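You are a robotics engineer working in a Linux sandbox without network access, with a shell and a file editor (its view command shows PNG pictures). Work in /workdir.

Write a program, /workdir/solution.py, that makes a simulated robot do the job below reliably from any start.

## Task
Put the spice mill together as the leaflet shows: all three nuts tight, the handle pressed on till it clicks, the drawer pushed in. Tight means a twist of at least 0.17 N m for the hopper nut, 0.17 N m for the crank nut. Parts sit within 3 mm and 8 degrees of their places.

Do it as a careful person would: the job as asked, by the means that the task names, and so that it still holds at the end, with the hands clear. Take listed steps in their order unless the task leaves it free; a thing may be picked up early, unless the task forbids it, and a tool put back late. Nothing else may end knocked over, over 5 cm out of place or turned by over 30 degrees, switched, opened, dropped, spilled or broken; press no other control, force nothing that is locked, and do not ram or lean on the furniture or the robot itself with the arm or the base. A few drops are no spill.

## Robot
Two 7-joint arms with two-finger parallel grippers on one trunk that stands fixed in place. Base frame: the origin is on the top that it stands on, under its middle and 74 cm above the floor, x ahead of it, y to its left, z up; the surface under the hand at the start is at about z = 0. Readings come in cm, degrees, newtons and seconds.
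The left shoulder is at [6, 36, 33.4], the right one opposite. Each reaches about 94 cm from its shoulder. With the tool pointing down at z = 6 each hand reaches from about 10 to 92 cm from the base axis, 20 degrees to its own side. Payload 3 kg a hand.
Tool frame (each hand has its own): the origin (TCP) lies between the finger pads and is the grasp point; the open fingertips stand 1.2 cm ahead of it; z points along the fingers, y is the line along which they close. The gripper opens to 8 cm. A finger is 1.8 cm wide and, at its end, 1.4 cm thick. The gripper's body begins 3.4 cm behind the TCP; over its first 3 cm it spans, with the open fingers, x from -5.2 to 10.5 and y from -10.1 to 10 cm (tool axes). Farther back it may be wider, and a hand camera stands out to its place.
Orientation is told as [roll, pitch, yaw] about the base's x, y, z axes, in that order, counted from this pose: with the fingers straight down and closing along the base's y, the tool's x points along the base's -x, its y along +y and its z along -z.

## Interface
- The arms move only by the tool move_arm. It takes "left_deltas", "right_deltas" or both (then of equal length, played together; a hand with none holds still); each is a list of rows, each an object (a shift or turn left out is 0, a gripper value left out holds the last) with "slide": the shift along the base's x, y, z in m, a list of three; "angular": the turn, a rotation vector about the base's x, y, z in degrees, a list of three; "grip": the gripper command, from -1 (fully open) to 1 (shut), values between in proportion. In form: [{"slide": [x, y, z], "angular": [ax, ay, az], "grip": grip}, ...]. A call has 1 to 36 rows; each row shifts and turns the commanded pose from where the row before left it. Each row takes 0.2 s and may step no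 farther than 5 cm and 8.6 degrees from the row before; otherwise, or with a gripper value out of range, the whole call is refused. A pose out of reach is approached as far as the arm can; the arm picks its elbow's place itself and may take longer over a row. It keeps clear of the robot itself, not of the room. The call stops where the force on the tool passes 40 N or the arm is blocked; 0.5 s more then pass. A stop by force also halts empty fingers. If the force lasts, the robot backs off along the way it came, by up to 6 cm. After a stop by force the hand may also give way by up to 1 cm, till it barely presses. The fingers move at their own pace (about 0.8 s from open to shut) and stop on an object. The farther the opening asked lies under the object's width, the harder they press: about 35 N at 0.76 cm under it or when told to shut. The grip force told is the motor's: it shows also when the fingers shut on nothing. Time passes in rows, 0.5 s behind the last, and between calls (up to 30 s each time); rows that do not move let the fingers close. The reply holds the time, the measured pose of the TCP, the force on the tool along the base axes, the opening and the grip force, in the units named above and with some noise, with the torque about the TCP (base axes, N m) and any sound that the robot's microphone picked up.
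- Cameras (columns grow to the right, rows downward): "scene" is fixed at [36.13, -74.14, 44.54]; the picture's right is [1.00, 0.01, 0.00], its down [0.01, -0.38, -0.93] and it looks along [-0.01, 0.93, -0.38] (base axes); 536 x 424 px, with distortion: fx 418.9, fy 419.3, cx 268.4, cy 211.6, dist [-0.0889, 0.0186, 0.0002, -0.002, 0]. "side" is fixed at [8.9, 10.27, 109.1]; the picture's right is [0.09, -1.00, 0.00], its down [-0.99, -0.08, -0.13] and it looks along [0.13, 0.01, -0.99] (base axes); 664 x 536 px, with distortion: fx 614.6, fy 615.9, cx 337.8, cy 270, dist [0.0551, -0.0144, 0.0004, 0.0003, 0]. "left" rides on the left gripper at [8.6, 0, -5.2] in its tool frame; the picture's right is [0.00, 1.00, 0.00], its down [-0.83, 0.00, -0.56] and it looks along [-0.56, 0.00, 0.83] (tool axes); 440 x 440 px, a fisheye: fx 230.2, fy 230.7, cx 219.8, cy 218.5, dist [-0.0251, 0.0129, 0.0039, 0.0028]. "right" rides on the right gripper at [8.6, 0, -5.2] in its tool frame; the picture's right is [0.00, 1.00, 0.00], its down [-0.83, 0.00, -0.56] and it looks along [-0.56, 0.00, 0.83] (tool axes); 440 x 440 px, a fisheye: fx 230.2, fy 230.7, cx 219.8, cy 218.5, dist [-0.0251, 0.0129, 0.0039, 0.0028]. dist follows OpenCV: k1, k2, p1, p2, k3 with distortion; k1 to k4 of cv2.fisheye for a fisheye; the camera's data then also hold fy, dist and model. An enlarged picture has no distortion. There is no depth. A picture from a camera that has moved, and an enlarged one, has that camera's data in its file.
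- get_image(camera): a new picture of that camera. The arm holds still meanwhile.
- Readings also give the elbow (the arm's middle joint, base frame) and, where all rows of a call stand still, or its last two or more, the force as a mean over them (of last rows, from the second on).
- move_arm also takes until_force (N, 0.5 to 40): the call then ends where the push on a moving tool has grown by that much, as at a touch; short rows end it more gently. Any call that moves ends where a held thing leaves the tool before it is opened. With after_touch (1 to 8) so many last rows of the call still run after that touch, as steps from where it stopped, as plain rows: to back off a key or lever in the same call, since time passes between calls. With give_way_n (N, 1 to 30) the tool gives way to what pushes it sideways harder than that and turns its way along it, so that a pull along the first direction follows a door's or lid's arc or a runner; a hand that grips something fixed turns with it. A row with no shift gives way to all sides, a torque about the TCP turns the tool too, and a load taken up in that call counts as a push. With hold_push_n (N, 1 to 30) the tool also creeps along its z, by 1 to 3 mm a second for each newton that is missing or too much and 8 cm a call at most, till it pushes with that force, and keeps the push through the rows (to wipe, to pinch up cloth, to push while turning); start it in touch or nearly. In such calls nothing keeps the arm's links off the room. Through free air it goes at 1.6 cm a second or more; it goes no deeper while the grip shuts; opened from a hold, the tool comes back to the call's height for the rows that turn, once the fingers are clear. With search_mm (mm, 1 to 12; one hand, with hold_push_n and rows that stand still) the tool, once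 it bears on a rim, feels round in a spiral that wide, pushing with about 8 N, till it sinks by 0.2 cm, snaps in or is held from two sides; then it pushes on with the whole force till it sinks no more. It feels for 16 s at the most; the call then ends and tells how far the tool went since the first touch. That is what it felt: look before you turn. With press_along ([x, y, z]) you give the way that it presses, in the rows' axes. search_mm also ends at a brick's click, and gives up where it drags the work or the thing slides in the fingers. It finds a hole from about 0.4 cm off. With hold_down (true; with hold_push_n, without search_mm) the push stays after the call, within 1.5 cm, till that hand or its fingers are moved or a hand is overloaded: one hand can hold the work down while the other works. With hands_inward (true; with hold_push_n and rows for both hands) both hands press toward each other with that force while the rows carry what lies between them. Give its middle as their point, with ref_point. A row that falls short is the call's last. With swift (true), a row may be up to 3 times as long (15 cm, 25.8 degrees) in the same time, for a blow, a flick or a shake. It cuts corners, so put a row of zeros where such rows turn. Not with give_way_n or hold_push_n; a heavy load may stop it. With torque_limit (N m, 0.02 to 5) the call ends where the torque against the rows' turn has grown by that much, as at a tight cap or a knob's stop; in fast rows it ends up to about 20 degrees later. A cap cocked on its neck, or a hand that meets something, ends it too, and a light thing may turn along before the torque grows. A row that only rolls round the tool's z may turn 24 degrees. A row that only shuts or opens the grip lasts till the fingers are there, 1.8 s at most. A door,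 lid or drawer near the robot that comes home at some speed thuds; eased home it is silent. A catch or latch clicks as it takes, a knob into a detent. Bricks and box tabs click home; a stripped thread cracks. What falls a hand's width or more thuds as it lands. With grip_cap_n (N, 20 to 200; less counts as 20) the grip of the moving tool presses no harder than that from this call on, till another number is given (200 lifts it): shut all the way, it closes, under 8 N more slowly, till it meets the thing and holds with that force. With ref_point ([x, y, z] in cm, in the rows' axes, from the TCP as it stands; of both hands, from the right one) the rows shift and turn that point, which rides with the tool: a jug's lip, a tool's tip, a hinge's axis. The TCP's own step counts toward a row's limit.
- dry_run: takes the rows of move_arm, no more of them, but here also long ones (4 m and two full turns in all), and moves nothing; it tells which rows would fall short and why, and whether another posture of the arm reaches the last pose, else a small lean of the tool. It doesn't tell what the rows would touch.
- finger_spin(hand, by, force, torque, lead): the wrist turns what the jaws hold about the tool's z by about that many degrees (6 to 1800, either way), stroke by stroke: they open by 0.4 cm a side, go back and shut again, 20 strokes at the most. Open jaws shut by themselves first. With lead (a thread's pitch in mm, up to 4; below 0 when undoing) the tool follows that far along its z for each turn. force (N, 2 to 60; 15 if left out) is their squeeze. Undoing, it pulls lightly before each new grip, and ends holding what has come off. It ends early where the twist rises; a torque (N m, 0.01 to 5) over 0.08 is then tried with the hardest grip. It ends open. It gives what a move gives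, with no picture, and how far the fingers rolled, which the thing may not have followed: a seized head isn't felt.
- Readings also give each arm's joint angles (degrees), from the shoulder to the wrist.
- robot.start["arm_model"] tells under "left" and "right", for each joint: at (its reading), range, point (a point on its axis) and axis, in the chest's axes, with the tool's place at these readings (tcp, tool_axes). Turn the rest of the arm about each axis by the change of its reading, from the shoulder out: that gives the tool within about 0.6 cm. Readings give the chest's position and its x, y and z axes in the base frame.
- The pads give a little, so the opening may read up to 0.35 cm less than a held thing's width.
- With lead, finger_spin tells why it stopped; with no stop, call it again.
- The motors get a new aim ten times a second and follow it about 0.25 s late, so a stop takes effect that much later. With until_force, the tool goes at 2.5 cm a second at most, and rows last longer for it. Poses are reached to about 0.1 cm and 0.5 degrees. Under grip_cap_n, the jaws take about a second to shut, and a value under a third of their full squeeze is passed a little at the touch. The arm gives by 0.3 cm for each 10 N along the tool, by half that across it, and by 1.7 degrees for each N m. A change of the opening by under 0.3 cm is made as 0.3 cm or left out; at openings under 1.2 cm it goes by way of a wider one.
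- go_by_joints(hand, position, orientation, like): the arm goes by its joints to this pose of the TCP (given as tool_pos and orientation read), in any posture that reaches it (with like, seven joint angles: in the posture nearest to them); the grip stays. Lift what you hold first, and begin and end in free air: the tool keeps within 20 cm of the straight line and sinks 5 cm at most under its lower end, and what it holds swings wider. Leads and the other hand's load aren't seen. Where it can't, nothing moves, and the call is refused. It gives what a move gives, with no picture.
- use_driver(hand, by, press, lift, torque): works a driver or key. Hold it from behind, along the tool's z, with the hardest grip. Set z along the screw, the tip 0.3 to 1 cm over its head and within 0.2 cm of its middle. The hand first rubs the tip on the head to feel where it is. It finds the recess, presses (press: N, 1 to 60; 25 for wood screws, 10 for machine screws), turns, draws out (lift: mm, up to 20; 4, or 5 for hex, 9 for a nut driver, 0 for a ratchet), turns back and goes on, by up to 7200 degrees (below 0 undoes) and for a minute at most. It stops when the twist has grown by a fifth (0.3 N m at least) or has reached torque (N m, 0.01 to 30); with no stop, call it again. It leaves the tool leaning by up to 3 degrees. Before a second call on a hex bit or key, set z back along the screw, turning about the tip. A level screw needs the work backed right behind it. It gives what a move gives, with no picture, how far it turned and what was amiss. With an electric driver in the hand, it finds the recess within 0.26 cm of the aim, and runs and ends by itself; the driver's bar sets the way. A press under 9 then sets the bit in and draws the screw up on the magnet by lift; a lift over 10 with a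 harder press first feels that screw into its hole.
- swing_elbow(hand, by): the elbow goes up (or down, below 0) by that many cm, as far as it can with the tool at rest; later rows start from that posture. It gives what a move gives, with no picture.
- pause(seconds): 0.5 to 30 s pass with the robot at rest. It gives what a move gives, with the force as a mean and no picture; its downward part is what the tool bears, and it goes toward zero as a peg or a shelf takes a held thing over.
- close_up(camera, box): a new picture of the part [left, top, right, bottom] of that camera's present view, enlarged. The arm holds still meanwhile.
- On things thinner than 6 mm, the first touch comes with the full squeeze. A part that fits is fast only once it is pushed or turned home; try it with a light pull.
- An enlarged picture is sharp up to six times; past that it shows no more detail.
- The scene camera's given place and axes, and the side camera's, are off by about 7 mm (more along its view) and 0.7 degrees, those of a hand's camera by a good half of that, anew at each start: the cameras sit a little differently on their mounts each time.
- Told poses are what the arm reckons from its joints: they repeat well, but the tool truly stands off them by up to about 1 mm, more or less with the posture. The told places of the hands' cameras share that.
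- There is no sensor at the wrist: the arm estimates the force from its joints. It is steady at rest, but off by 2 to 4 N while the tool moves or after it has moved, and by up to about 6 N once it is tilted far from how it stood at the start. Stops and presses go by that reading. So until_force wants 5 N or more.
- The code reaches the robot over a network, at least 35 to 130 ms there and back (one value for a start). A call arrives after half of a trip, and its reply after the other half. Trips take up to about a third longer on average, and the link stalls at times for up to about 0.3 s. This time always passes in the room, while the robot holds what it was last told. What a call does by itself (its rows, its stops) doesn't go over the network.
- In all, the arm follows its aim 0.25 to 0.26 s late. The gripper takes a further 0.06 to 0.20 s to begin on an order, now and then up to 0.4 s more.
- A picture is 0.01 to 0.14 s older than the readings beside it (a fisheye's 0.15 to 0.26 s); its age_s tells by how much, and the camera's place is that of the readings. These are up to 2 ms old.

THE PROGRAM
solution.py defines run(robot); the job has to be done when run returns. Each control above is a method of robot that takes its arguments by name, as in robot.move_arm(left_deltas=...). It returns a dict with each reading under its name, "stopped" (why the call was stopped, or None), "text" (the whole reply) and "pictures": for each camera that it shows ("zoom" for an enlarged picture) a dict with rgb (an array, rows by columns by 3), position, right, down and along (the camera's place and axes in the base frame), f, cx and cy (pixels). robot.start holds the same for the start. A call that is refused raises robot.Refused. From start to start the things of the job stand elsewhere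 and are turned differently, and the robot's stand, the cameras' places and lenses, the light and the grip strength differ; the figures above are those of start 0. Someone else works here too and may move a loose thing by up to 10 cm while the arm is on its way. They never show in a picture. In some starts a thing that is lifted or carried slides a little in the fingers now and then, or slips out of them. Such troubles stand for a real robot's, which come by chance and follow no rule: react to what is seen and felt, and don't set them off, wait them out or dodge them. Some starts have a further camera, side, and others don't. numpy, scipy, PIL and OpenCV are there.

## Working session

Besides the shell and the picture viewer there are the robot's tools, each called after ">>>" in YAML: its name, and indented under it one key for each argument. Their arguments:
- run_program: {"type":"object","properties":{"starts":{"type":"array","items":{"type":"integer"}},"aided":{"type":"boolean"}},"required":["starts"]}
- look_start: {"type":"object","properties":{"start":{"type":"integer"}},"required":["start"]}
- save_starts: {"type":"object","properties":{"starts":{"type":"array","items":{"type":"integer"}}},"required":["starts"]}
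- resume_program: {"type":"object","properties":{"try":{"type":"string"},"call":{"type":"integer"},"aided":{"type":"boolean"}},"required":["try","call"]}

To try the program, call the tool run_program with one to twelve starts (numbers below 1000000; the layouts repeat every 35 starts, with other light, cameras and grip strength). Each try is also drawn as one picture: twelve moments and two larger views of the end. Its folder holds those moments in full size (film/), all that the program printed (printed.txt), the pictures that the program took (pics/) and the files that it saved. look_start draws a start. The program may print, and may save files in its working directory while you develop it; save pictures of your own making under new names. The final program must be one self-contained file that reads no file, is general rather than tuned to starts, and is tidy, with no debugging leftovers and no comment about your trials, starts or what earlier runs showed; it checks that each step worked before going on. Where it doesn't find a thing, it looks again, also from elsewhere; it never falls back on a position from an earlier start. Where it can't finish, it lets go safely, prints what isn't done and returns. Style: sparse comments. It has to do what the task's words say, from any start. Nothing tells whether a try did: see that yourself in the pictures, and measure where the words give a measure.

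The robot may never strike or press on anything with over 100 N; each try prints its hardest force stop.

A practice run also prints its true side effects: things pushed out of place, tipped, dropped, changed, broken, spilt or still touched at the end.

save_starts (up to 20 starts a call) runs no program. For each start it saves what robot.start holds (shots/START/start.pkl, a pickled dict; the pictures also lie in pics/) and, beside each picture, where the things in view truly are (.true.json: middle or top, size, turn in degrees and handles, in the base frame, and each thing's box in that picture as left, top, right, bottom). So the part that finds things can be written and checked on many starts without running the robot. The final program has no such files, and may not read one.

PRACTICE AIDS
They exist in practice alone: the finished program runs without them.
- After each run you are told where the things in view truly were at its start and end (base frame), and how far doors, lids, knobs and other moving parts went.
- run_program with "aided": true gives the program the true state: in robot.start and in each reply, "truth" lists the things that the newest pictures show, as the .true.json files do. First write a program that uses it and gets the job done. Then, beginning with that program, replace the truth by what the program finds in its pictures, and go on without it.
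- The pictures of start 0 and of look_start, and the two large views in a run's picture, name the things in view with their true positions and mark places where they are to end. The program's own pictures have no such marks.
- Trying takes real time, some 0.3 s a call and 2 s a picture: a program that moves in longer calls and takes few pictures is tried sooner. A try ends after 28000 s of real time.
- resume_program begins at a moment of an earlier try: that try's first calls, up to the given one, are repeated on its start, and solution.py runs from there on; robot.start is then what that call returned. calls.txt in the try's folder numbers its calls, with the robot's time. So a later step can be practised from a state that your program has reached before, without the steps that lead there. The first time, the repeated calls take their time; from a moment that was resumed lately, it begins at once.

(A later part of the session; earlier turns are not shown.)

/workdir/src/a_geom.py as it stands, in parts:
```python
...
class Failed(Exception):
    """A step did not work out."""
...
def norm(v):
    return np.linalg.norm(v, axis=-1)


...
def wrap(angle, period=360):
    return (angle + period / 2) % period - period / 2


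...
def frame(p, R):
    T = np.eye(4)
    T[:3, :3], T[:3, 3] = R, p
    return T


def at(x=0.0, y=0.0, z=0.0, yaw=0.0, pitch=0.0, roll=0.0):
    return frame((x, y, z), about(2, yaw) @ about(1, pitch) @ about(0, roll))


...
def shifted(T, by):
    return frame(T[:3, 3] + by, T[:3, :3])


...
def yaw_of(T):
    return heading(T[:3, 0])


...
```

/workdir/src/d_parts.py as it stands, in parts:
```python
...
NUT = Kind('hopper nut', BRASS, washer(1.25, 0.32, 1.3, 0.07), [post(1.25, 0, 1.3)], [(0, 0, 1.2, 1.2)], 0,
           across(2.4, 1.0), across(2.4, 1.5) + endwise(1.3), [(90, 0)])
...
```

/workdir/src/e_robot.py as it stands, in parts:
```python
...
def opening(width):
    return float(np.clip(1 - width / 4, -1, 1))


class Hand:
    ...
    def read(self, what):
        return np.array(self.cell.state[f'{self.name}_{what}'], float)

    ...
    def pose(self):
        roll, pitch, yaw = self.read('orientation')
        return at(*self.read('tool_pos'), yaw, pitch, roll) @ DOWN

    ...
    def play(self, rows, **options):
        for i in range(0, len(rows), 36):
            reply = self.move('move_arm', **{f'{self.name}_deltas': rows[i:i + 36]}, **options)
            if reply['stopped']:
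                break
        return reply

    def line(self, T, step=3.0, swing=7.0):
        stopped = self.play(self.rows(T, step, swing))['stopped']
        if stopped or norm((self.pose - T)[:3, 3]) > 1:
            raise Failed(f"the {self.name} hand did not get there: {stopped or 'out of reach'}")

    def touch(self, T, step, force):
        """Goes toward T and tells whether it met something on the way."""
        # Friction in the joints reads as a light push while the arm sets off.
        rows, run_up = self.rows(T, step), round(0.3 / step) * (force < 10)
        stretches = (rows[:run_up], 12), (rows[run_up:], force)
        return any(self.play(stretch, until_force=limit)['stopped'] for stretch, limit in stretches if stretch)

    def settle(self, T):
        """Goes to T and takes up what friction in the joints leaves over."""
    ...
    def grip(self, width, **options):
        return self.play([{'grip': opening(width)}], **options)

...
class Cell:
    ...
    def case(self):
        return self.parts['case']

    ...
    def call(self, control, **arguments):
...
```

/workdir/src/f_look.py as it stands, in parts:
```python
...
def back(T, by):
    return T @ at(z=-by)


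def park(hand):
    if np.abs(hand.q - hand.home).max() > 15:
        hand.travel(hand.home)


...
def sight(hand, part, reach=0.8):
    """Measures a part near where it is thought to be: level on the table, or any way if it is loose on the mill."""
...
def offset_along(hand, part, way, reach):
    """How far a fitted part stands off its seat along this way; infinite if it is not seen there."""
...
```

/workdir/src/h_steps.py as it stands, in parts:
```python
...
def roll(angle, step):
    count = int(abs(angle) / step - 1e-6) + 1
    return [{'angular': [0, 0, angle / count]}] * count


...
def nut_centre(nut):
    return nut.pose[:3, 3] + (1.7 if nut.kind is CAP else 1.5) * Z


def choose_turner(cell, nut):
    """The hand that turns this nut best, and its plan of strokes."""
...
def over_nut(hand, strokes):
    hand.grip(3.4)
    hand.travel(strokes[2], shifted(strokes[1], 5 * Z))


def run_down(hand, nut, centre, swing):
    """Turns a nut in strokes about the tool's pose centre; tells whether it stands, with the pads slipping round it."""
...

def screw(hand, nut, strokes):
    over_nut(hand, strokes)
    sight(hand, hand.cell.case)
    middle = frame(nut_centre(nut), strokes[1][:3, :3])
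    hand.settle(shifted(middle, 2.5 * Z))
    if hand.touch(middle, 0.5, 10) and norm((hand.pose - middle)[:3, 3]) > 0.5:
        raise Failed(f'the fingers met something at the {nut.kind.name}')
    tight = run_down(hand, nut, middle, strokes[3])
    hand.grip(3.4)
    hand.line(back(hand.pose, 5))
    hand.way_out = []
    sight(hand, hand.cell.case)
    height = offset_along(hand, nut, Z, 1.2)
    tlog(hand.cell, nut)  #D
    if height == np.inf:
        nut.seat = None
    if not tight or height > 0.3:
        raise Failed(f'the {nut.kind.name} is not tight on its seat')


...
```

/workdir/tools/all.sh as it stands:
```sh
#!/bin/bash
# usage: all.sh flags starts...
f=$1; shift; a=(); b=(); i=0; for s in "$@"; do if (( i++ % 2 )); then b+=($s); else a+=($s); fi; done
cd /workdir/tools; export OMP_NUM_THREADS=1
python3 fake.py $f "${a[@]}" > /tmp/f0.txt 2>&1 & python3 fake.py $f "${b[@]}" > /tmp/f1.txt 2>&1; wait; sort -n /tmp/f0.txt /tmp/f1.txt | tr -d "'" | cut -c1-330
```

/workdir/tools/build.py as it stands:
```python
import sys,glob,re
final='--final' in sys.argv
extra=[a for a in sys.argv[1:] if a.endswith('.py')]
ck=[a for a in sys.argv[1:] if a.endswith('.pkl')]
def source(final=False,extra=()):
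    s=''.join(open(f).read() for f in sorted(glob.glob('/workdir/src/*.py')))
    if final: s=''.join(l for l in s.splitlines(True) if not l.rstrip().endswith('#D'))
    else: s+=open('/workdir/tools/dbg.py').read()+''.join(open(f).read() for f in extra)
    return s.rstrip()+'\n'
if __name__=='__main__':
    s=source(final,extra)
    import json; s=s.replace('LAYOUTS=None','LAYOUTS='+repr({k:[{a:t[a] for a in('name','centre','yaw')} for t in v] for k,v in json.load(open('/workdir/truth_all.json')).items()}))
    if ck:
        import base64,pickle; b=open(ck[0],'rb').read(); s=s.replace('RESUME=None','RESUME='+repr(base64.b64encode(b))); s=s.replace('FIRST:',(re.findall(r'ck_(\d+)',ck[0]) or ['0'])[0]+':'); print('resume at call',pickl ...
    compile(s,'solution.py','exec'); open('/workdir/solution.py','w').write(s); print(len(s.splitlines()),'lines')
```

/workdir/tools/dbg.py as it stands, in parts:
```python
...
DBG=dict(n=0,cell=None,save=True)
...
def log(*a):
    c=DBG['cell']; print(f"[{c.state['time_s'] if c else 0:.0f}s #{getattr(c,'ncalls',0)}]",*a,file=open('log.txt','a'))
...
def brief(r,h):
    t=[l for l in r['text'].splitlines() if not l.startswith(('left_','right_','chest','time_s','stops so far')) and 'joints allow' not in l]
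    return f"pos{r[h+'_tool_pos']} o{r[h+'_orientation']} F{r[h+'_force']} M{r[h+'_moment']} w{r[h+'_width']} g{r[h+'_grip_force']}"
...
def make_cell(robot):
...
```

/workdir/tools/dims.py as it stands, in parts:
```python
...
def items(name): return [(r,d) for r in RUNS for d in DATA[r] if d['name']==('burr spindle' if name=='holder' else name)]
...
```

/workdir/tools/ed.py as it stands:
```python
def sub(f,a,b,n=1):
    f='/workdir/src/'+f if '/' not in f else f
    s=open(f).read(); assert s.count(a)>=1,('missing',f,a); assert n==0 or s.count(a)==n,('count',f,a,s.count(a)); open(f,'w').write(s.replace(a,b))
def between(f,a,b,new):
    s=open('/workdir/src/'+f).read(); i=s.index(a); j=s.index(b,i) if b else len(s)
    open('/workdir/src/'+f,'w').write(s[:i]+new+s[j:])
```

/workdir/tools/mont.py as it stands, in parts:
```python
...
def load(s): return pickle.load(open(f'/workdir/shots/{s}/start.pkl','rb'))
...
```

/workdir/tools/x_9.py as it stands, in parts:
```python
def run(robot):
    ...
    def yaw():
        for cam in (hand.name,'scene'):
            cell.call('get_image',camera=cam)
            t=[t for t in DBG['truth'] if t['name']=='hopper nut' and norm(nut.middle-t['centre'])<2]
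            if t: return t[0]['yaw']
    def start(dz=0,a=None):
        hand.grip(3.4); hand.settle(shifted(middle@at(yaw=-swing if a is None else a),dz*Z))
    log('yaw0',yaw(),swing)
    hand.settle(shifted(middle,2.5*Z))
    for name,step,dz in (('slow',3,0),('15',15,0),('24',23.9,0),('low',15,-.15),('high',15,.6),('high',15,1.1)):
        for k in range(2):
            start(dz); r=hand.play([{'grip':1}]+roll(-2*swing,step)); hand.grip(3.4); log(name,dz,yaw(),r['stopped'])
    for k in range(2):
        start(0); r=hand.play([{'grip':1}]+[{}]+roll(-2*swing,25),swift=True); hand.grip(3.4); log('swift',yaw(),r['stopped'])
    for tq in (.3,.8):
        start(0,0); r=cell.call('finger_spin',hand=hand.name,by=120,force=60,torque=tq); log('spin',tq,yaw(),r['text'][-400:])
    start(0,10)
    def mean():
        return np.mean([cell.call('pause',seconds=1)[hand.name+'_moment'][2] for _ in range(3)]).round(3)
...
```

```bash
cd /workdir; python3 - <<'E'
s=open('tools/x_9.py').read()
a=s.index("    for name,step,dz in")
s=s[:a]+'''    def mean(n=4):
        return np.mean([cell.call('pause',seconds=.5)[hand.name+'_moment'][2] for _ in range(n)]).round(3)
    start(0,10)
    hand.play(roll(4,2)); log('idle back',mean(8))
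    hand.grip(0)
    for k in range(14):
        hand.play(roll(2,2)); log('undo',round(yaw_of(hand.pose),1),yaw(),mean(),hand.width)
    hand.play(roll(-4,2))
    for k in range(24):
        hand.play(roll(-1.5,2)); log('redo',round(yaw_of(hand.pose),1),yaw(),mean(),hand.width)
    hand.grip(3.4); hand.play(roll(-4,2)); log('idle fwd',mean(8))
    for name,step,dz in (('24',23.9,0),('24',23.9,0),('low',23.9,-.15),('low',23.9,-.15),('lower',23.9,-.3),('lower',23.9,-.3)):
        for k in range(2):
            start(dz); r=hand.play([{'grip':1}]+roll(-2*swing,step)); hand.grip(3.4); log(name,dz,yaw(),r['stopped'],hand.pose[2,3],hand.read('force'))
    start(0,10)
    hand.play(roll(4,2)); log('idle back',mean(8))
    hand.grip(0)
    for k in range(18):
        hand.play(roll(2,2)); log('undo',round(yaw_of(hand.pose),1),yaw(),mean(),hand.width)
    hand.grip(3.4)
    hand.line(back(hand.pose,5))
'''
open('tools/x_9.py','w').write(s)
E
python3 tools/build.py tools/x_9.py runs/051_start33/ck_5.pkl
```

```text
resume at call 349
2591 lines
```

>>> resume_program:
  try: "051_start33"
  call: 349
  aided: true

```text
start 33: the program ran to its end; ended at 900 s after 477 calls; force stops 1, the hardest at 40 N; side effects: none; picture: runs/053_start33/film.png
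truly, at the start (base frame, cm): spice mill case middle [38.1, -2.7, 5.3], turned -85.0 degrees; burr spindle middle [39.2, 17.8, 6.2], turned -100.0 degrees; burr ring middle [38.2, 30.7, 1.2], turned -134.0 degrees; mill hopper middle [20.1, 15.9, 2.3], turned 105.0 degrees; spindle collar middle [50.2, 20.2, 0.6], turned 70.0 degrees; mill crank middle [41.6, -41.1, 1.2], turned 143.0 degrees; mill drawer middle [32.6, -25.2, 1.9], turned 176.0 degrees; hopper nut middle [23.6, -22.1, 0.7], turned 75.0 degrees; hopper nut middle [24.4, -34.9, 0.7], turned -38.0 degrees; crank nut middle [44.1, -23.5, 1.0], turned 55.0 degrees; crank handle middle [19.3, -15.9, 1.3], turned -107.0 degrees; mill leaflet middle [60.5, -4.3, 13.3], turned -92.0 degrees; spindle holder middle [39.2, 17.8, 0.9], turned -100.0 degrees
truly, at the end (base frame, cm): spice mill case middle [38.3, -3.1, 5.3], turned -87.0 degrees; burr spindle middle [38.2, -3.1, 10.8], turned -89.0 degrees; burr ring middle [38.2, -3.1, 8.2], turned -147.0 degrees; mill hopper middle [38.2, -3.2, 10.9], turned 93.0 degrees; spindle collar middle [50.2, 20.2, 0.6], turned 70.0 degrees; mill crank middle [41.6, -41.1, 1.2], turned 143.0 degrees; mill drawer middle [32.6, -25.2, 1.9], turned 176.0 degrees; hopper nut middle [38.6, -10.3, 9.7], turned 100.0 degrees; hopper nut middle [24.4, -34.9, 0.7], turned -38.0 degrees; crank nut middle [44.1, -23.5, 1.0], turned 55.0 degrees; crank handle middle [19.3, -15.9, 1.3], turned -107.0 degrees; mill leaflet middle [60.5, -4.3, 13.3], turned -92.0 degrees; spindle holder middle [39.1, 18.0, 0.9], turned -100.0 degrees
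```

```bash
cd /workdir; cut -d']' -f2- runs/053_start33/log.txt | cut -c1-100 | paste - - | column -t -s$'\t'
```

```text
bash: column: command not found
```

```bash
cd /workdir; cut -d']' -f2- runs/053_start33/log.txt | cut -c1-130
```

```text
 layout 33 104.3
 sight case 0.77 [38.17 -2.81  0.03] ypr[-85.5   0.    0. ] moved [-0.02  0.03  0.01] ypr[-0.2  0.   0. ]
 yaw0 110.0 45
 idle back -0.022
 undo 86.1 110.0 -0.082 2.41
 undo 87.8 110.0 -0.015 2.41
 undo 90.0 110.0 0.08 2.41
 undo 92.0 110.0 0.013 2.38
 undo 93.7 110.0 -0.1 2.38
 undo 95.8 110.0 -0.125 2.38
 undo 97.7 111.0 -0.155 2.38
 undo 99.8 113.0 -0.22 2.38
 undo 101.4 115.0 -0.252 2.38
 undo 103.5 116.0 -0.108 2.38
 undo 105.7 119.0 -0.068 2.38
 undo 107.7 121.0 -0.093 2.38
 undo 109.8 123.0 -0.105 2.38
 undo 112.0 125.0 0.023 2.38
 redo 107.0 121.0 -0.018 2.38
 redo 105.5 120.0 0.06 2.38
 redo 104.1 119.0 0.03 2.38
 redo 102.7 118.0 -0.032 2.38
 redo 101.2 117.0 -0.012 2.38
 redo 99.7 116.0 -0.055 2.38
 redo 98.2 115.0 -0.095 2.38
 redo 96.8 114.0 0.03 2.38
 redo 95.1 112.0 0.053 2.38
 redo 93.7 111.0 0.09 2.38
 redo 92.4 111.0 0.11 2.38
 redo 90.8 111.0 -0.065 2.41
 redo 89.0 110.0 -0.022 2.41
 redo 87.6 110.0 0.003 2.41
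 redo 86.2 110.0 -0.022 2.41
 redo 84.4 110.0 0.018 2.44
 redo 82.8 110.0 0.053 2.44
 redo 81.4 110.0 -0.015 2.44
 redo 80.0 110.0 0.035 2.44
 redo 78.3 110.0 0.04 2.44
 redo 76.7 110.0 -0.035 2.44
 redo 75.5 110.0 -0.148 2.44
 redo 73.8 110.0 -0.065 2.41
 redo 72.3 110.0 -0.115 2.41
 idle fwd -0.069
 24 0 108.0 None 10.61 [-0.4 -1.  -0.8]
 24 0 108.0 None 10.68 [ 0.4  0.2 -1.1]
 24 0 107.0 None 10.67 [ 0.2 -0.3 -1.8]
 24 0 107.0 None 10.63 [-0.8  0.   0.2]
 low -0.15 105.0 None 10.49 [-0.3  0.   0.2]
 low -0.15 103.0 None 10.5 [ 0.4 -1.1 -1.3]
 low -0.15 103.0 None 10.46 [-1.2 -1.3  0. ]
 low -0.15 101.0 None 10.57 [-1.1 -2.  -0.2]
 move_arm says ['stopped in row 5 (left hand): the force on the tool passed its limit at 40 N (the readings are from after the sto
 lower -0.3 100.0 stopped in row 5 (left hand): the force on the tool passed its limit at 40 N (the readings are from after the st
 lower -0.3 100.0 None 10.44 [ 0.9 -2.8 -0.4]
 lower -0.3 99.0 None 10.35 [ 0.2  0.  -0.8]
 lower -0.3 98.0 None 10.36 [-1.8 -0.3  0. ]
 idle back -0.103
 undo 85.6 98.0 -0.2 2.38
 undo 87.4 98.0 -0.283 2.41
 undo 89.6 98.0 -0.262 2.41
 undo 91.4 98.0 -0.29 2.41
 undo 93.3 99.0 -0.258 2.44
 undo 95.4 99.0 -0.158 2.44
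 undo 97.6 99.0 -0.13 2.44
 undo 99.6 99.0 -0.01 2.44
 undo 101.7 99.0 -0.152 2.44
 undo 103.8 99.0 -0.135 2.44
 undo 105.7 99.0 -0.105 2.41
 undo 107.8 99.0 -0.018 2.41
 undo 109.8 99.0 -0.02 2.38
 undo 111.6 99.0 -0.058 2.38
 undo 113.3 99.0 -0.17 2.38
 undo 115.2 99.0 -0.202 2.38
 undo 117.1 99.0 -0.192 2.38
 undo 119.3 100.0 -0.15 2.41
```

```bash
cd /workdir; python3 - <<'E'
s=open('tools/x_9.py').read()
a=s.index("    def mean(n=4)")
s=s[:a]+'''    def caseyaw():
        return [t['yaw'] for t in DBG['truth'] if t['name']=='spice mill case']
    def undo():
        for k in range(14):
            if wrap(yaw()-114)>=0: break
            start(-.12,10); hand.play([{'grip':1}]+roll(40,20)); hand.grip(3.4)
        log('undone',k,yaw())
    for name,step,dz,sw in (('24',23.9,.35,0),('15',15,0,0),('24',23.9,0,0),('45sw',45,0,1),('15',15,-.15,0),('24',23.9,-.08,0),('24',23.9,-.16,0)):
        undo(); out=[]
        for k in range(7):
            start(dz)
            try: r=hand.play([{'grip':1}]+roll(-2*swing,step),**({'swift':True} if sw else {}))
            except robot.Refused as e:
                log('refused',e); break
            z=hand.pose[2,3]; hand.grip(3.4); out.append((yaw(),round(z,2)))
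        log(name,dz,[o[0] for o in out],[float(o[1]) for o in out],caseyaw())
    hand.line(back(hand.pose,5))
'''
open('tools/x_9.py','w').write(s)
E
python3 tools/build.py tools/x_9.py runs/051_start33/ck_5.pkl
```

```text
resume at call 349
2587 lines
```

>>> resume_program:
  try: "051_start33"
  call: 349
  aided: true

```text
start 33: the program ran to its end; ended at 1153 s after 646 calls; force stops 1, the hardest at 40 N; side effects: none; picture: runs/054_start33/film.png
truly, at the start (base frame, cm): spice mill case middle [38.1, -2.7, 5.3], turned -85.0 degrees; burr spindle middle [39.2, 17.8, 6.2], turned -100.0 degrees; burr ring middle [38.2, 30.7, 1.2], turned -134.0 degrees; mill hopper middle [20.1, 15.9, 2.3], turned 105.0 degrees; spindle collar middle [50.2, 20.2, 0.6], turned 70.0 degrees; mill crank middle [41.6, -41.1, 1.2], turned 143.0 degrees; mill drawer middle [32.6, -25.2, 1.9], turned 176.0 degrees; hopper nut middle [23.6, -22.1, 0.7], turned 75.0 degrees; hopper nut middle [24.4, -34.9, 0.7], turned -38.0 degrees; crank nut middle [44.1, -23.5, 1.0], turned 55.0 degrees; crank handle middle [19.3, -15.9, 1.3], turned -107.0 degrees; mill leaflet middle [60.5, -4.3, 13.3], turned -92.0 degrees; spindle holder middle [39.2, 17.8, 0.9], turned -100.0 degrees
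truly, at the end (base frame, cm): spice mill case middle [39.5, -3.2, 5.3], turned -97.0 degrees; burr spindle middle [39.4, -3.2, 10.8], turned -98.0 degrees; burr ring middle [39.4, -3.2, 8.2], turned -157.0 degrees; mill hopper middle [39.4, -3.1, 10.9], turned 83.0 degrees; spindle collar middle [50.2, 20.2, 0.6], turned 70.0 degrees; mill crank middle [41.6, -41.1, 1.2], turned 143.0 degrees; mill drawer middle [32.6, -25.2, 1.9], turned 176.0 degrees; hopper nut middle [38.6, -10.3, 9.7], turned 94.0 degrees; hopper nut middle [24.4, -34.9, 0.7], turned -38.0 degrees; crank nut middle [44.1, -23.5, 1.0], turned 55.0 degrees; crank handle middle [19.3, -15.9, 1.3], turned -107.0 degrees; mill leaflet middle [60.5, -4.3, 13.3], turned -92.0 degrees
```

```bash
cd /workdir; cut -d']' -f2- runs/054_start33/log.txt | cut -c1-170
```

```text
 layout 33 104.3
 sight case 0.77 [38.17 -2.85  0.01] ypr[-85.3   0.    0. ] moved [ 0.01  0.03 -0.01] ypr[-0.1  0.   0. ]
 yaw0 110.0 45
 undone 2 135.0
 24 0.35 [114.0, 112.0, 110.0, 108.0, 107.0, 106.0, 106.0] [10.99, 10.98, 11.02, 10.96, 11.01, 11.04, 11.03] [-86.0]
 undone 7 117.0
 15 0 [112.0, 111.0, 109.0, 109.0, 108.0, 107.0, 102.0] [10.73, 10.66, 10.7, 10.68, 10.67, 10.69, 10.67] [-88.0]
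 undone 7 126.0
 24 0 [101.0, 100.0, 96.0, 97.0, 96.0, 96.0, 96.0] [10.59, 10.76, 10.71, 10.73, 10.7, 10.62, 10.71] [-89.0]
 MOVED spice mill case 1.6 [38.6, -4.4, 5.3] -85.0 0 [[39.0, -10.0, 10.0], [38.0, -46.0, 54.0]]
 move_arm says ['stopped in row 3 (left hand): the force on the tool passed its limit at 40 N (the readings are from after the stop); the commanded pose is now the measur
 undone 9 146.0
 refused row 2 steps farther than a row can; nothing moved
 45sw 0 [] [] [-82.0]
 undone 0 -161.0
 15 -0.15 [177.0, 122.0, 103.0, 101.0, 100.0, 100.0, 99.0] [10.44, 10.43, 10.51, 10.55, 10.54, 10.49, 10.5] [-96.0]
 undone 2 131.0
 24 -0.08 [98.0, 98.0, 97.0, 96.0, 96.0, 95.0, 94.0] [10.58, 10.58, 10.59, 10.61, 10.6, 10.58, 10.56] [-97.0]
 undone 6 133.0
 24 -0.16 [102.0, 101.0, 97.0, 96.0, 95.0, 94.0, 94.0] [10.51, 10.51, 10.5, 10.47, 10.51, 10.47, 10.54] [-97.0]
```

```bash
cd /workdir; cat > tools/x_9.py <<'E'
def run(robot):
    cell=make_cell(robot); nut=cell.parts['hopper nut']
    hand,strokes=choose_turner(cell,nut); park(hand.other); over_nut(hand,strokes); swing=30
    M=[None]
    def centre():
        hand.grip(3.4); hand.line(frame(nut_centre(nut)+5*Z,strokes[1][:3,:3])); sight(hand,cell.case); M[0]=frame(nut_centre(nut),strokes[1][:3,:3]); hand.settle(shifted(M[0],2.5*Z))
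    def yaw():
        for cam in (hand.name,'scene'):
            cell.call('get_image',camera=cam)
            t=[t for t in DBG['truth'] if t['name']=='hopper nut' and norm(nut.middle-t['centre'])<2]; c=[t['yaw'] for t in DBG['truth'] if t['name']=='spice mill case']
            if t and c: return int(wrap(t[0]['yaw']-c[0]-195))
    def start(dz=0,a=None):
        hand.grip(3.4); hand.settle(shifted(M[0]@at(yaw=-swing if a is None else a),dz*Z))
    def undo():
        for k in range(20):
            if yaw()>=4: break
            start(.2,20); hand.play([{'grip':1}]+roll(47,24)); hand.grip(3.4)
        log('undone',k,yaw())
    log('yaw0',yaw())
    for name,step,dz in (('5',5,0),('15',15,0),('24',23.9,0),('24',23.9,.35),('24',23.9,.7),('24',23.9,-.12)):
        centre(); undo(); centre(); out=[]
        for k in range(10):
            start(dz); r=hand.play([{'grip':1}]+roll(-71.7 if step>20 else -60,step)); hand.grip(3.4); out.append(yaw())
        log(name,dz,out,hand.pose[2,3])
    hand.line(back(hand.pose,5))
E
python3 tools/build.py tools/x_9.py runs/051_start33/ck_5.pkl
```

```text
resume at call 349
2582 lines
```

>>> resume_program:
  try: "051_start33"
  call: 349
  aided: true

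```text
start 33: the program ran to its end; ended at 1216 s after 724 calls; force stops 0; side effects: none; picture: runs/055_start33/film.png
truly, at the start (base frame, cm): spice mill case middle [38.1, -2.7, 5.3], turned -85.0 degrees; burr spindle middle [39.2, 17.8, 6.2], turned -100.0 degrees; burr ring middle [38.2, 30.7, 1.2], turned -134.0 degrees; mill hopper middle [20.1, 15.9, 2.3], turned 105.0 degrees; spindle collar middle [50.2, 20.2, 0.6], turned 70.0 degrees; mill crank middle [41.6, -41.1, 1.2], turned 143.0 degrees; mill drawer middle [32.6, -25.2, 1.9], turned 176.0 degrees; hopper nut middle [23.6, -22.1, 0.7], turned 75.0 degrees; hopper nut middle [24.4, -34.9, 0.7], turned -38.0 degrees; crank nut middle [44.1, -23.5, 1.0], turned 55.0 degrees; crank handle middle [19.3, -15.9, 1.3], turned -107.0 degrees; mill leaflet middle [60.5, -4.3, 13.3], turned -92.0 degrees; spindle holder middle [39.2, 17.8, 0.9], turned -100.0 degrees
truly, at the end (base frame, cm): spice mill case middle [37.9, -4.6, 5.3], turned -90.0 degrees; burr spindle middle [37.9, -4.6, 10.8], turned -91.0 degrees; burr ring middle [37.8, -4.6, 8.2], turned -150.0 degrees; mill hopper middle [37.8, -4.7, 10.9], turned 90.0 degrees; spindle collar middle [50.2, 20.2, 0.6], turned 70.0 degrees; mill crank middle [41.6, -41.1, 1.2], turned 143.0 degrees; mill drawer middle [32.6, -25.2, 1.9], turned 176.0 degrees; hopper nut middle [37.9, -11.8, 9.7], turned 100.0 degrees; hopper nut middle [24.4, -34.9, 0.7], turned -38.0 degrees; crank nut middle [44.1, -23.5, 1.0], turned 55.0 degrees; crank handle middle [19.3, -15.9, 1.3], turned -107.0 degrees; mill leaflet middle [60.5, -4.3, 13.3], turned -92.0 degrees
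```

```bash
cd /workdir; cut -d']' -f2- runs/055_start33/log.txt | cut -c1-170
```

```text
 layout 33 104.3
 yaw0 0
 sight case 0.74 [38.16 -2.82  0.02] ypr[-85.4   0.    0. ] moved [-0.02  0.02  0.01] ypr[-0.1  0.   0. ]
 undone 3 4
 sight case 0.76 [38.14 -2.89  0.  ] ypr[-85.5   0.    0. ] moved [ 0.06 -0.02 -0.02] ypr[-0.1  0.   0. ]
 5 0 [2, 1, 1, 0, 0, 0, 0, -1, -1, -1] 10.63
 sight case 0.74 [38.15 -2.91  0.  ] ypr[-85.6   0.    0. ] moved [ 0.02  0.01 -0.  ] ypr[-0.1  0.   0. ]
 undone 4 4
 sight case 0.77 [38.1  -2.99  0.01] ypr[-85.7   0.    0. ] moved [ 0.08 -0.06  0.01] ypr[-0.1  0.   0. ]
 15 0 [2, 2, 2, 1, 1, 1, 1, 1, 1, 1] 10.62
 sight case 0.76 [38.12 -3.13  0.02] ypr[-85.9   0.    0. ] moved [0.14 0.01 0.01] ypr[-0.2  0.   0. ]
 undone 1 22
 sight case 0.76 [38.1  -3.12  0.01] ypr[-86.   0.   0.] moved [-0.02 -0.01 -0.01] ypr[-0.1  0.   0. ]
 24 0 [0, -1, -1, -1, -2, -2, -1, -2, -2, -3] 10.63
 sight case 0.75 [38.09 -3.43  0.01] ypr[-87.   0.   0.] moved [ 0.32 -0.03  0.01] ypr[-1.  0.  0.]
 undone 7 4
 sight case 0.77 [38.05 -3.57  0.01] ypr[-87.   0.   0.] moved [ 0.13 -0.05 -0.01] ypr[0. 0. 0.]
 24 0.35 [2, 1, 1, 0, 0, -1, -2, -2, -3, -4] 10.95
 sight case 0.76 [38.04 -3.93  0.02] ypr[-88.4   0.    0. ] moved [ 0.36 -0.03  0.02] ypr[-1.4  0.   0. ]
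 undone 9 4
 sight case 0.78 [37.99 -4.12  0.02] ypr[-88.1   0.    0. ] moved [ 0.19 -0.05 -0.  ] ypr[0.3 0.  0. ]
 24 0.7 [3, 3, 2, 2, 0, -1, -1, -1, -1, 0] 11.37
 sight case 0.75 [37.92 -4.27  0.01] ypr[-88.9   0.    0. ] moved [ 0.15 -0.07 -0.01] ypr[-0.8  0.   0. ]
 undone 3 20
 sight case 0.77 [37.88 -4.34  0.  ] ypr[-89.   0.   0.] moved [ 0.07 -0.05 -0.01] ypr[-0.1  0.   0. ]
 24 -0.12 [-2, -2, -2, -3, -3, -3, -4, -5, -5, -5] 10.55
```

```bash
cd /workdir; python3 - <<'E'
import pickle
d=pickle.load(open('shots/33/start.pkl','rb')); print([k for k in d]); print(d['text'][:300])
s=open('tools/x_9.py').read()
a=s.index("    for name,step,dz in")
s=s[:a]+'''    O={'grip':opening(3.0)}; S={'grip':1}; R=lambda a,**k:{'angular':[0,0,a],**k}
    pats={'pulse':[S,R(-23.9),{},R(-23.9),{},R(-23.9),{},O]+[R(23.9)]*3,
          'impact':[R(-23.9,grip=1),R(-23.9),R(-23.9),O]+[R(23.9)]*3,
          'plain':[S]+[R(-23.9)]*3+[O]+[R(23.9)]*3,
          'plainwait':[S]+[R(-23.9)]*3+[{},{},O]+[R(23.9)]*3,
          'saw':[S,R(-23.9),R(-23.9),R(6),R(-23.9),R(-5.9),{},O]+[R(23.9)]*3}
    for name,p in pats.items():
        centre(); undo(); centre(); out=[]
        for k in range(8):
            start(0,-36); r=hand.play(p*2); out.append(yaw())
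        log(name,out,hand.pose[2,3],r['stopped'])
    centre(); undo(); centre(); start(0,0); r=hand.play([S,{},{}],grip_cap_n=100); log('cap',brief(r,hand.name)); r=hand.play([O],grip_cap_n=200)
    for k in range(3):
        start(0.1,0); r=cell.call('finger_spin',hand=hand.name,by=90,force=30,torque=.4); log('spin',yaw(),brief(r,hand.name))
    hand.grip(3.4); hand.line(back(hand.pose,5))
'''
open('tools/x_9.py','w').write(s)
E
python3 tools/build.py tools/x_9.py runs/051_start33/ck_5.pkl
```

```text
['stopped', 'text', 'time_s', 'left_tool_pos', 'left_orientation', 'left_force', 'left_moment', 'left_width', 'left_grip_force', 'left_joint angles', 'left_elbow', 'right_tool_pos', 'right_orientation', 'right_force', 'right_moment', 'right_width', 'right_grip_force', 'right_joint angles', 'right_elbow', 'chest position', 'chest axes', 'pictures', 'arm_model']
time_s: 0.0
left_tool_pos: [51.6, 15.69, 34.05]
left_orientation: [0.0, 0.0, -0.1]
left_force: [0.0, 0.0, 0.0]
left_moment: [0.0, 0.0, 0.0]
left_width: 8.0
left_grip_force: 0.0
left_joint angles: [18.0, -8.6, 5.8, 127.1, 1.0, 61.4, 23.2]
left_elbow: [8.99, 34.21, 65.92]
right_tool_pos: [51.46, -27.0
resume at call 349
2591 lines
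```

>>> resume_program:
  try: "051_start33"
  call: 349
  aided: true

```text
start 33: the program ran to its end; ended at 1356 s after 771 calls; force stops 0; side effects: none; picture: runs/056_start33/film.png
truly, at the start (base frame, cm): spice mill case middle [38.1, -2.7, 5.3], turned -85.0 degrees; burr spindle middle [39.2, 17.8, 6.2], turned -100.0 degrees; burr ring middle [38.2, 30.7, 1.2], turned -134.0 degrees; mill hopper middle [20.1, 15.9, 2.3], turned 105.0 degrees; spindle collar middle [50.2, 20.2, 0.6], turned 70.0 degrees; mill crank middle [41.6, -41.1, 1.2], turned 143.0 degrees; mill drawer middle [32.6, -25.2, 1.9], turned 176.0 degrees; hopper nut middle [23.6, -22.1, 0.7], turned 75.0 degrees; hopper nut middle [24.4, -34.9, 0.7], turned -38.0 degrees; crank nut middle [44.1, -23.5, 1.0], turned 55.0 degrees; crank handle middle [19.3, -15.9, 1.3], turned -107.0 degrees; mill leaflet middle [60.5, -4.3, 13.3], turned -92.0 degrees; spindle holder middle [39.2, 17.8, 0.9], turned -100.0 degrees
truly, at the end (base frame, cm): spice mill case middle [38.9, -3.9, 5.3], turned -84.0 degrees; burr spindle middle [38.9, -3.9, 10.8], turned -86.0 degrees; burr ring middle [38.9, -3.9, 8.2], turned -144.0 degrees; mill hopper middle [38.9, -3.9, 10.9], turned 96.0 degrees; spindle collar middle [50.2, 20.2, 0.6], turned 70.0 degrees; mill crank middle [41.6, -41.1, 1.2], turned 143.0 degrees; mill drawer middle [32.6, -25.2, 1.9], turned 176.0 degrees; hopper nut middle [39.7, -11.1, 9.7], turned 112.0 degrees; hopper nut middle [24.4, -34.9, 0.7], turned -38.0 degrees; crank nut middle [44.1, -23.5, 1.0], turned 55.0 degrees; crank handle middle [19.3, -15.9, 1.3], turned -107.0 degrees; mill leaflet middle [60.5, -4.3, 13.3], turned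 -92.0 degrees; spindle holder middle [39.1, 18.0, 0.9], turned -100.0 degrees
```

```bash
cd /workdir; cut -d']' -f2- runs/056_start33/log.txt | cut -c1-190
```

```text
 layout 33 104.3
 yaw0 0
 sight case 0.74 [38.16 -2.82  0.02] ypr[-85.4   0.    0. ] moved [-0.02  0.02  0.01] ypr[-0.1  0.   0. ]
 undone 2 21
 sight case 0.77 [38.14 -2.85  0.02] ypr[-85.6   0.    0. ] moved [ 0.03 -0.02 -0.01] ypr[-0.2  0.   0. ]
 pulse [2, -1, -1, -2, -3, -4, -4, -4] 10.54 None
 sight case 0.75 [38.14 -3.15  0.01] ypr[-86.5   0.    0. ] moved [ 0.3  -0.02 -0.  ] ypr[-0.9  0.   0. ]
 undone 7 24
 sight case 0.76 [38.07 -3.31  0.01] ypr[-86.6   0.    0. ] moved [ 0.15 -0.08 -0.  ] ypr[-0.1  0.   0. ]
 impact [-3, -4, -4, -4, -5, -5, -5, -5] 10.58 None
 sight case 0.76 [38.13 -3.68  0.03] ypr[-88.2   0.    0. ] moved [0.37 0.03 0.01] ypr[-1.6  0.   0. ]
 undone 19 6
 sight case 0.75 [37.98 -4.14  0.01] ypr[-87.6   0.    0. ] moved [ 0.45 -0.17 -0.01] ypr[0.6 0.  0. ]
 plain [1, 0, -1, -5, -6, -6, -6, -6] 10.68 None
 sight case 0.77 [38.04 -4.49  0.02] ypr[-88.9   0.    0. ] moved [0.36 0.04 0.01] ypr[-1.3  0.   0. ]
 undone 13 4
 sight case 0.78 [37.95 -4.73  0.02] ypr[-88.6   0.    0. ] moved [ 0.23 -0.09  0.  ] ypr[0.3 0.  0. ]
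 plainwait [1, -2, -2, -3, -4, -4, -5, -5] 10.62 None
 sight case 0.75 [38.05 -5.19  0.02] ypr[-90.4   0.    0. ] moved [ 0.47  0.08 -0.01] ypr[-1.8  0.   0. ]
 undone 9 25
 sight case 0.76 [37.96 -5.39  0.02] ypr[-90.2   0.    0. ] moved [ 0.2  -0.09  0.  ] ypr[0.2 0.  0. ]
 saw [-2, -2, -2, -3, -3, -3, -4, -4] 10.64 None
 sight case 0.73 [38.04 -5.78  0.01] ypr[-91.3   0.    0. ] moved [ 0.39  0.08 -0.01] ypr[-1.1  0.   0. ]
 undone 7 24
 sight case 0.75 [37.99 -5.92  0.01] ypr[-91.1   0.    0. ] moved [ 0.15 -0.05 -0.  ] ypr[0.2 0.  0. ]
 cap pos[37.83, -13.1, 10.57] o[0.0, 0.0, -90.2] F[-2.3, -0.9, -0.7] M[-0.01, -0.27, -0.01] w2.41 g21.0
 finger_spin says ['fingers rolled: 62.0', 'strokes: 2', 'stopped: the grip shut on nothing']
 spin 2 pos[36.64, -13.86, 11.0] o[-1.5, 2.6, -179.3] F[0.0, -0.5, -1.1] M[-0.04, 0.07, -0.15] w0.0 g15.9
 MOVED spice mill case 1.9 [39.2, -4.4, 5.3] -82.0 0 [[38.0, -14.0, 11.0], [38.0, -46.0, 54.0]]
 finger_spin says ['fingers rolled: 0.0', 'strokes: 0', 'stopped: the jaws are shut, and hold nothing']
 spin None pos[38.23, -13.26, 10.99] o[0.7, 1.7, -89.0] F[-1.4, -0.3, -2.0] M[0.01, -0.24, 0.05] w0.0 g16.3
 finger_spin says ['fingers rolled: 0.0', 'strokes: 0', 'stopped: the jaws are shut, and hold nothing']
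 spin None pos[37.85, -13.23, 10.89] o[-0.2, 2.6, -90.2] F[0.1, -0.6, -0.9] M[0.04, -0.09, -0.06] w0.0 g16.2
```

```bash
cd /workdir/tools; python3 - <<'E'
from ed import *
between('h_steps.py','def screw(hand, nut, strokes):','    height = offset_along(hand, nut, Z, 1.2)','''def jerk_tight(hand, centre, swing):
    """Quick strokes, in which the pads strike the nut's corners, twist harder than the grip can in slow ones."""
    angle = min(2 * swing, 23.7 * max(2 * swing // 23.7, 2))
    stroke = [{**row, 'grip': 1} for row in roll(-angle, 24)] + [{'grip': opening(3.1)}] + roll(angle, 24)
    for _ in range(4):
        hand.settle(centre @ at(yaw=-angle / 2))
        hand.play(2 * stroke)


def reach_round(hand, nut, strokes):
    middle = frame(nut_centre(nut), strokes[1][:3, :3])
    hand.settle(shifted(middle, 2.5 * Z))
    if hand.touch(middle, 0.5, 10) and norm((hand.pose - middle)[:3, 3]) > 0.5:
        raise Failed(f'the fingers met something at the {nut.kind.name}')
    return middle


def draw_off(hand, strokes):
    hand.grip(3.4)
    hand.line(frame(hand.pose[:3, 3] + 5 * Z, hand.pose[:3, :3]))
    hand.way_out = [hand.pose]
    sight(hand, hand.cell.case)


def screw(hand, nut, strokes):
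    over_nut(hand, strokes)
    sight(hand, hand.cell.case)
    tight = run_down(hand, nut, reach_round(hand, nut, strokes), strokes[3])
    grip = hand.read('grip_force')
    draw_off(hand)
    for _ in range(tight * ((grip < 36) + (grip < 29) * 1)):
        ylog(hand.cell, nut)  #D
        jerk_tight(hand, reach_round(hand, nut, strokes), strokes[3])
        draw_off(hand)
    ylog(hand.cell, nut)  #D
''')
sub('h_steps.py','''def draw_off(hand, strokes):
    hand.grip(3.4)
    hand.line(frame(hand.pose[:3, 3] + 5 * Z, hand.pose[:3, :3]))
''','''def draw_off(hand):
    hand.grip(3.4)
    hand.line(back(hand.pose, 5))
''')
sub('h_steps.py','''    for _ in range(tight * ((grip < 36) + (grip < 29) * 1)):
''','''    for _ in range(sum(tight and grip < weak for weak in (36, 29))):
''')
E
cat >> dbg.py <<'E'
def ylog(c,nut):
    if 'truth' not in DBG: return
    for cam in ('scene','left','right'):
        c.call('get_image',camera=cam); th=DBG['truth']
        t=[t for t in th if t['name']==nut.kind.name and norm(nut.middle-t['centre'])<2]; b=[t['yaw'] for t in th if t['name']==('spice mill case' if nut.kind is NUT else 'mill crank')]
        if t and b: return log('NUTYAW',nut.kind.name,round(wrap(t[0]['yaw']-b[0])),c.case.pose[:2,3].round(2))
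E
cd ..; sed -n '/^def jerk_tight/,/^def fit_hopper_nut/p' src/h_steps.py
```

```text
def jerk_tight(hand, centre, swing):
    """Quick strokes, in which the pads strike the nut's corners, twist harder than the grip can in slow ones."""
    angle = min(2 * swing, 23.7 * max(2 * swing // 23.7, 2))
    stroke = [{**row, 'grip': 1} for row in roll(-angle, 24)] + [{'grip': opening(3.1)}] + roll(angle, 24)
    for _ in range(4):
        hand.settle(centre @ at(yaw=-angle / 2))
        hand.play(2 * stroke)


def reach_round(hand, nut, strokes):
    middle = frame(nut_centre(nut), strokes[1][:3, :3])
    hand.settle(shifted(middle, 2.5 * Z))
    if hand.touch(middle, 0.5, 10) and norm((hand.pose - middle)[:3, 3]) > 0.5:
        raise Failed(f'the fingers met something at the {nut.kind.name}')
    return middle


def draw_off(hand):
    hand.grip(3.4)
    hand.line(back(hand.pose, 5))
    hand.way_out = [hand.pose]
    sight(hand, hand.cell.case)


def screw(hand, nut, strokes):
    over_nut(hand, strokes)
    sight(hand, hand.cell.case)
    tight = run_down(hand, nut, reach_round(hand, nut, strokes), strokes[3])
    grip = hand.read('grip_force')
    draw_off(hand)
    for _ in range(sum(tight and grip < weak for weak in (36, 29))):
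        ylog(hand.cell, nut)  #D
        jerk_tight(hand, reach_round(hand, nut, strokes), strokes[3])
        draw_off(hand)
    ylog(hand.cell, nut)  #D
    height = offset_along(hand, nut, Z, 1.2)
    tlog(hand.cell, nut)  #D
    if height == np.inf:
        nut.seat = None
    if not tight or height > 0.3:
        raise Failed(f'the {nut.kind.name} is not tight on its seat')


def fit_hopper_nut(cell, part):
```

```bash
cd /workdir/tools; python3 - <<'E'
from ed import *
sub('h_steps.py','''        hand.play(2 * stroke)
''','''        if hand.play(2 * stroke)['stopped']:
            raise Failed('the fingers met something beside the nut')
''')
E
cd ..; python3 tools/build.py; tools/all.sh -x 5 33
```

```text
2587 lines
5 ok [shift:handle]  24s 3256deg
33 ok [shift:handle]  26s 3327deg
```

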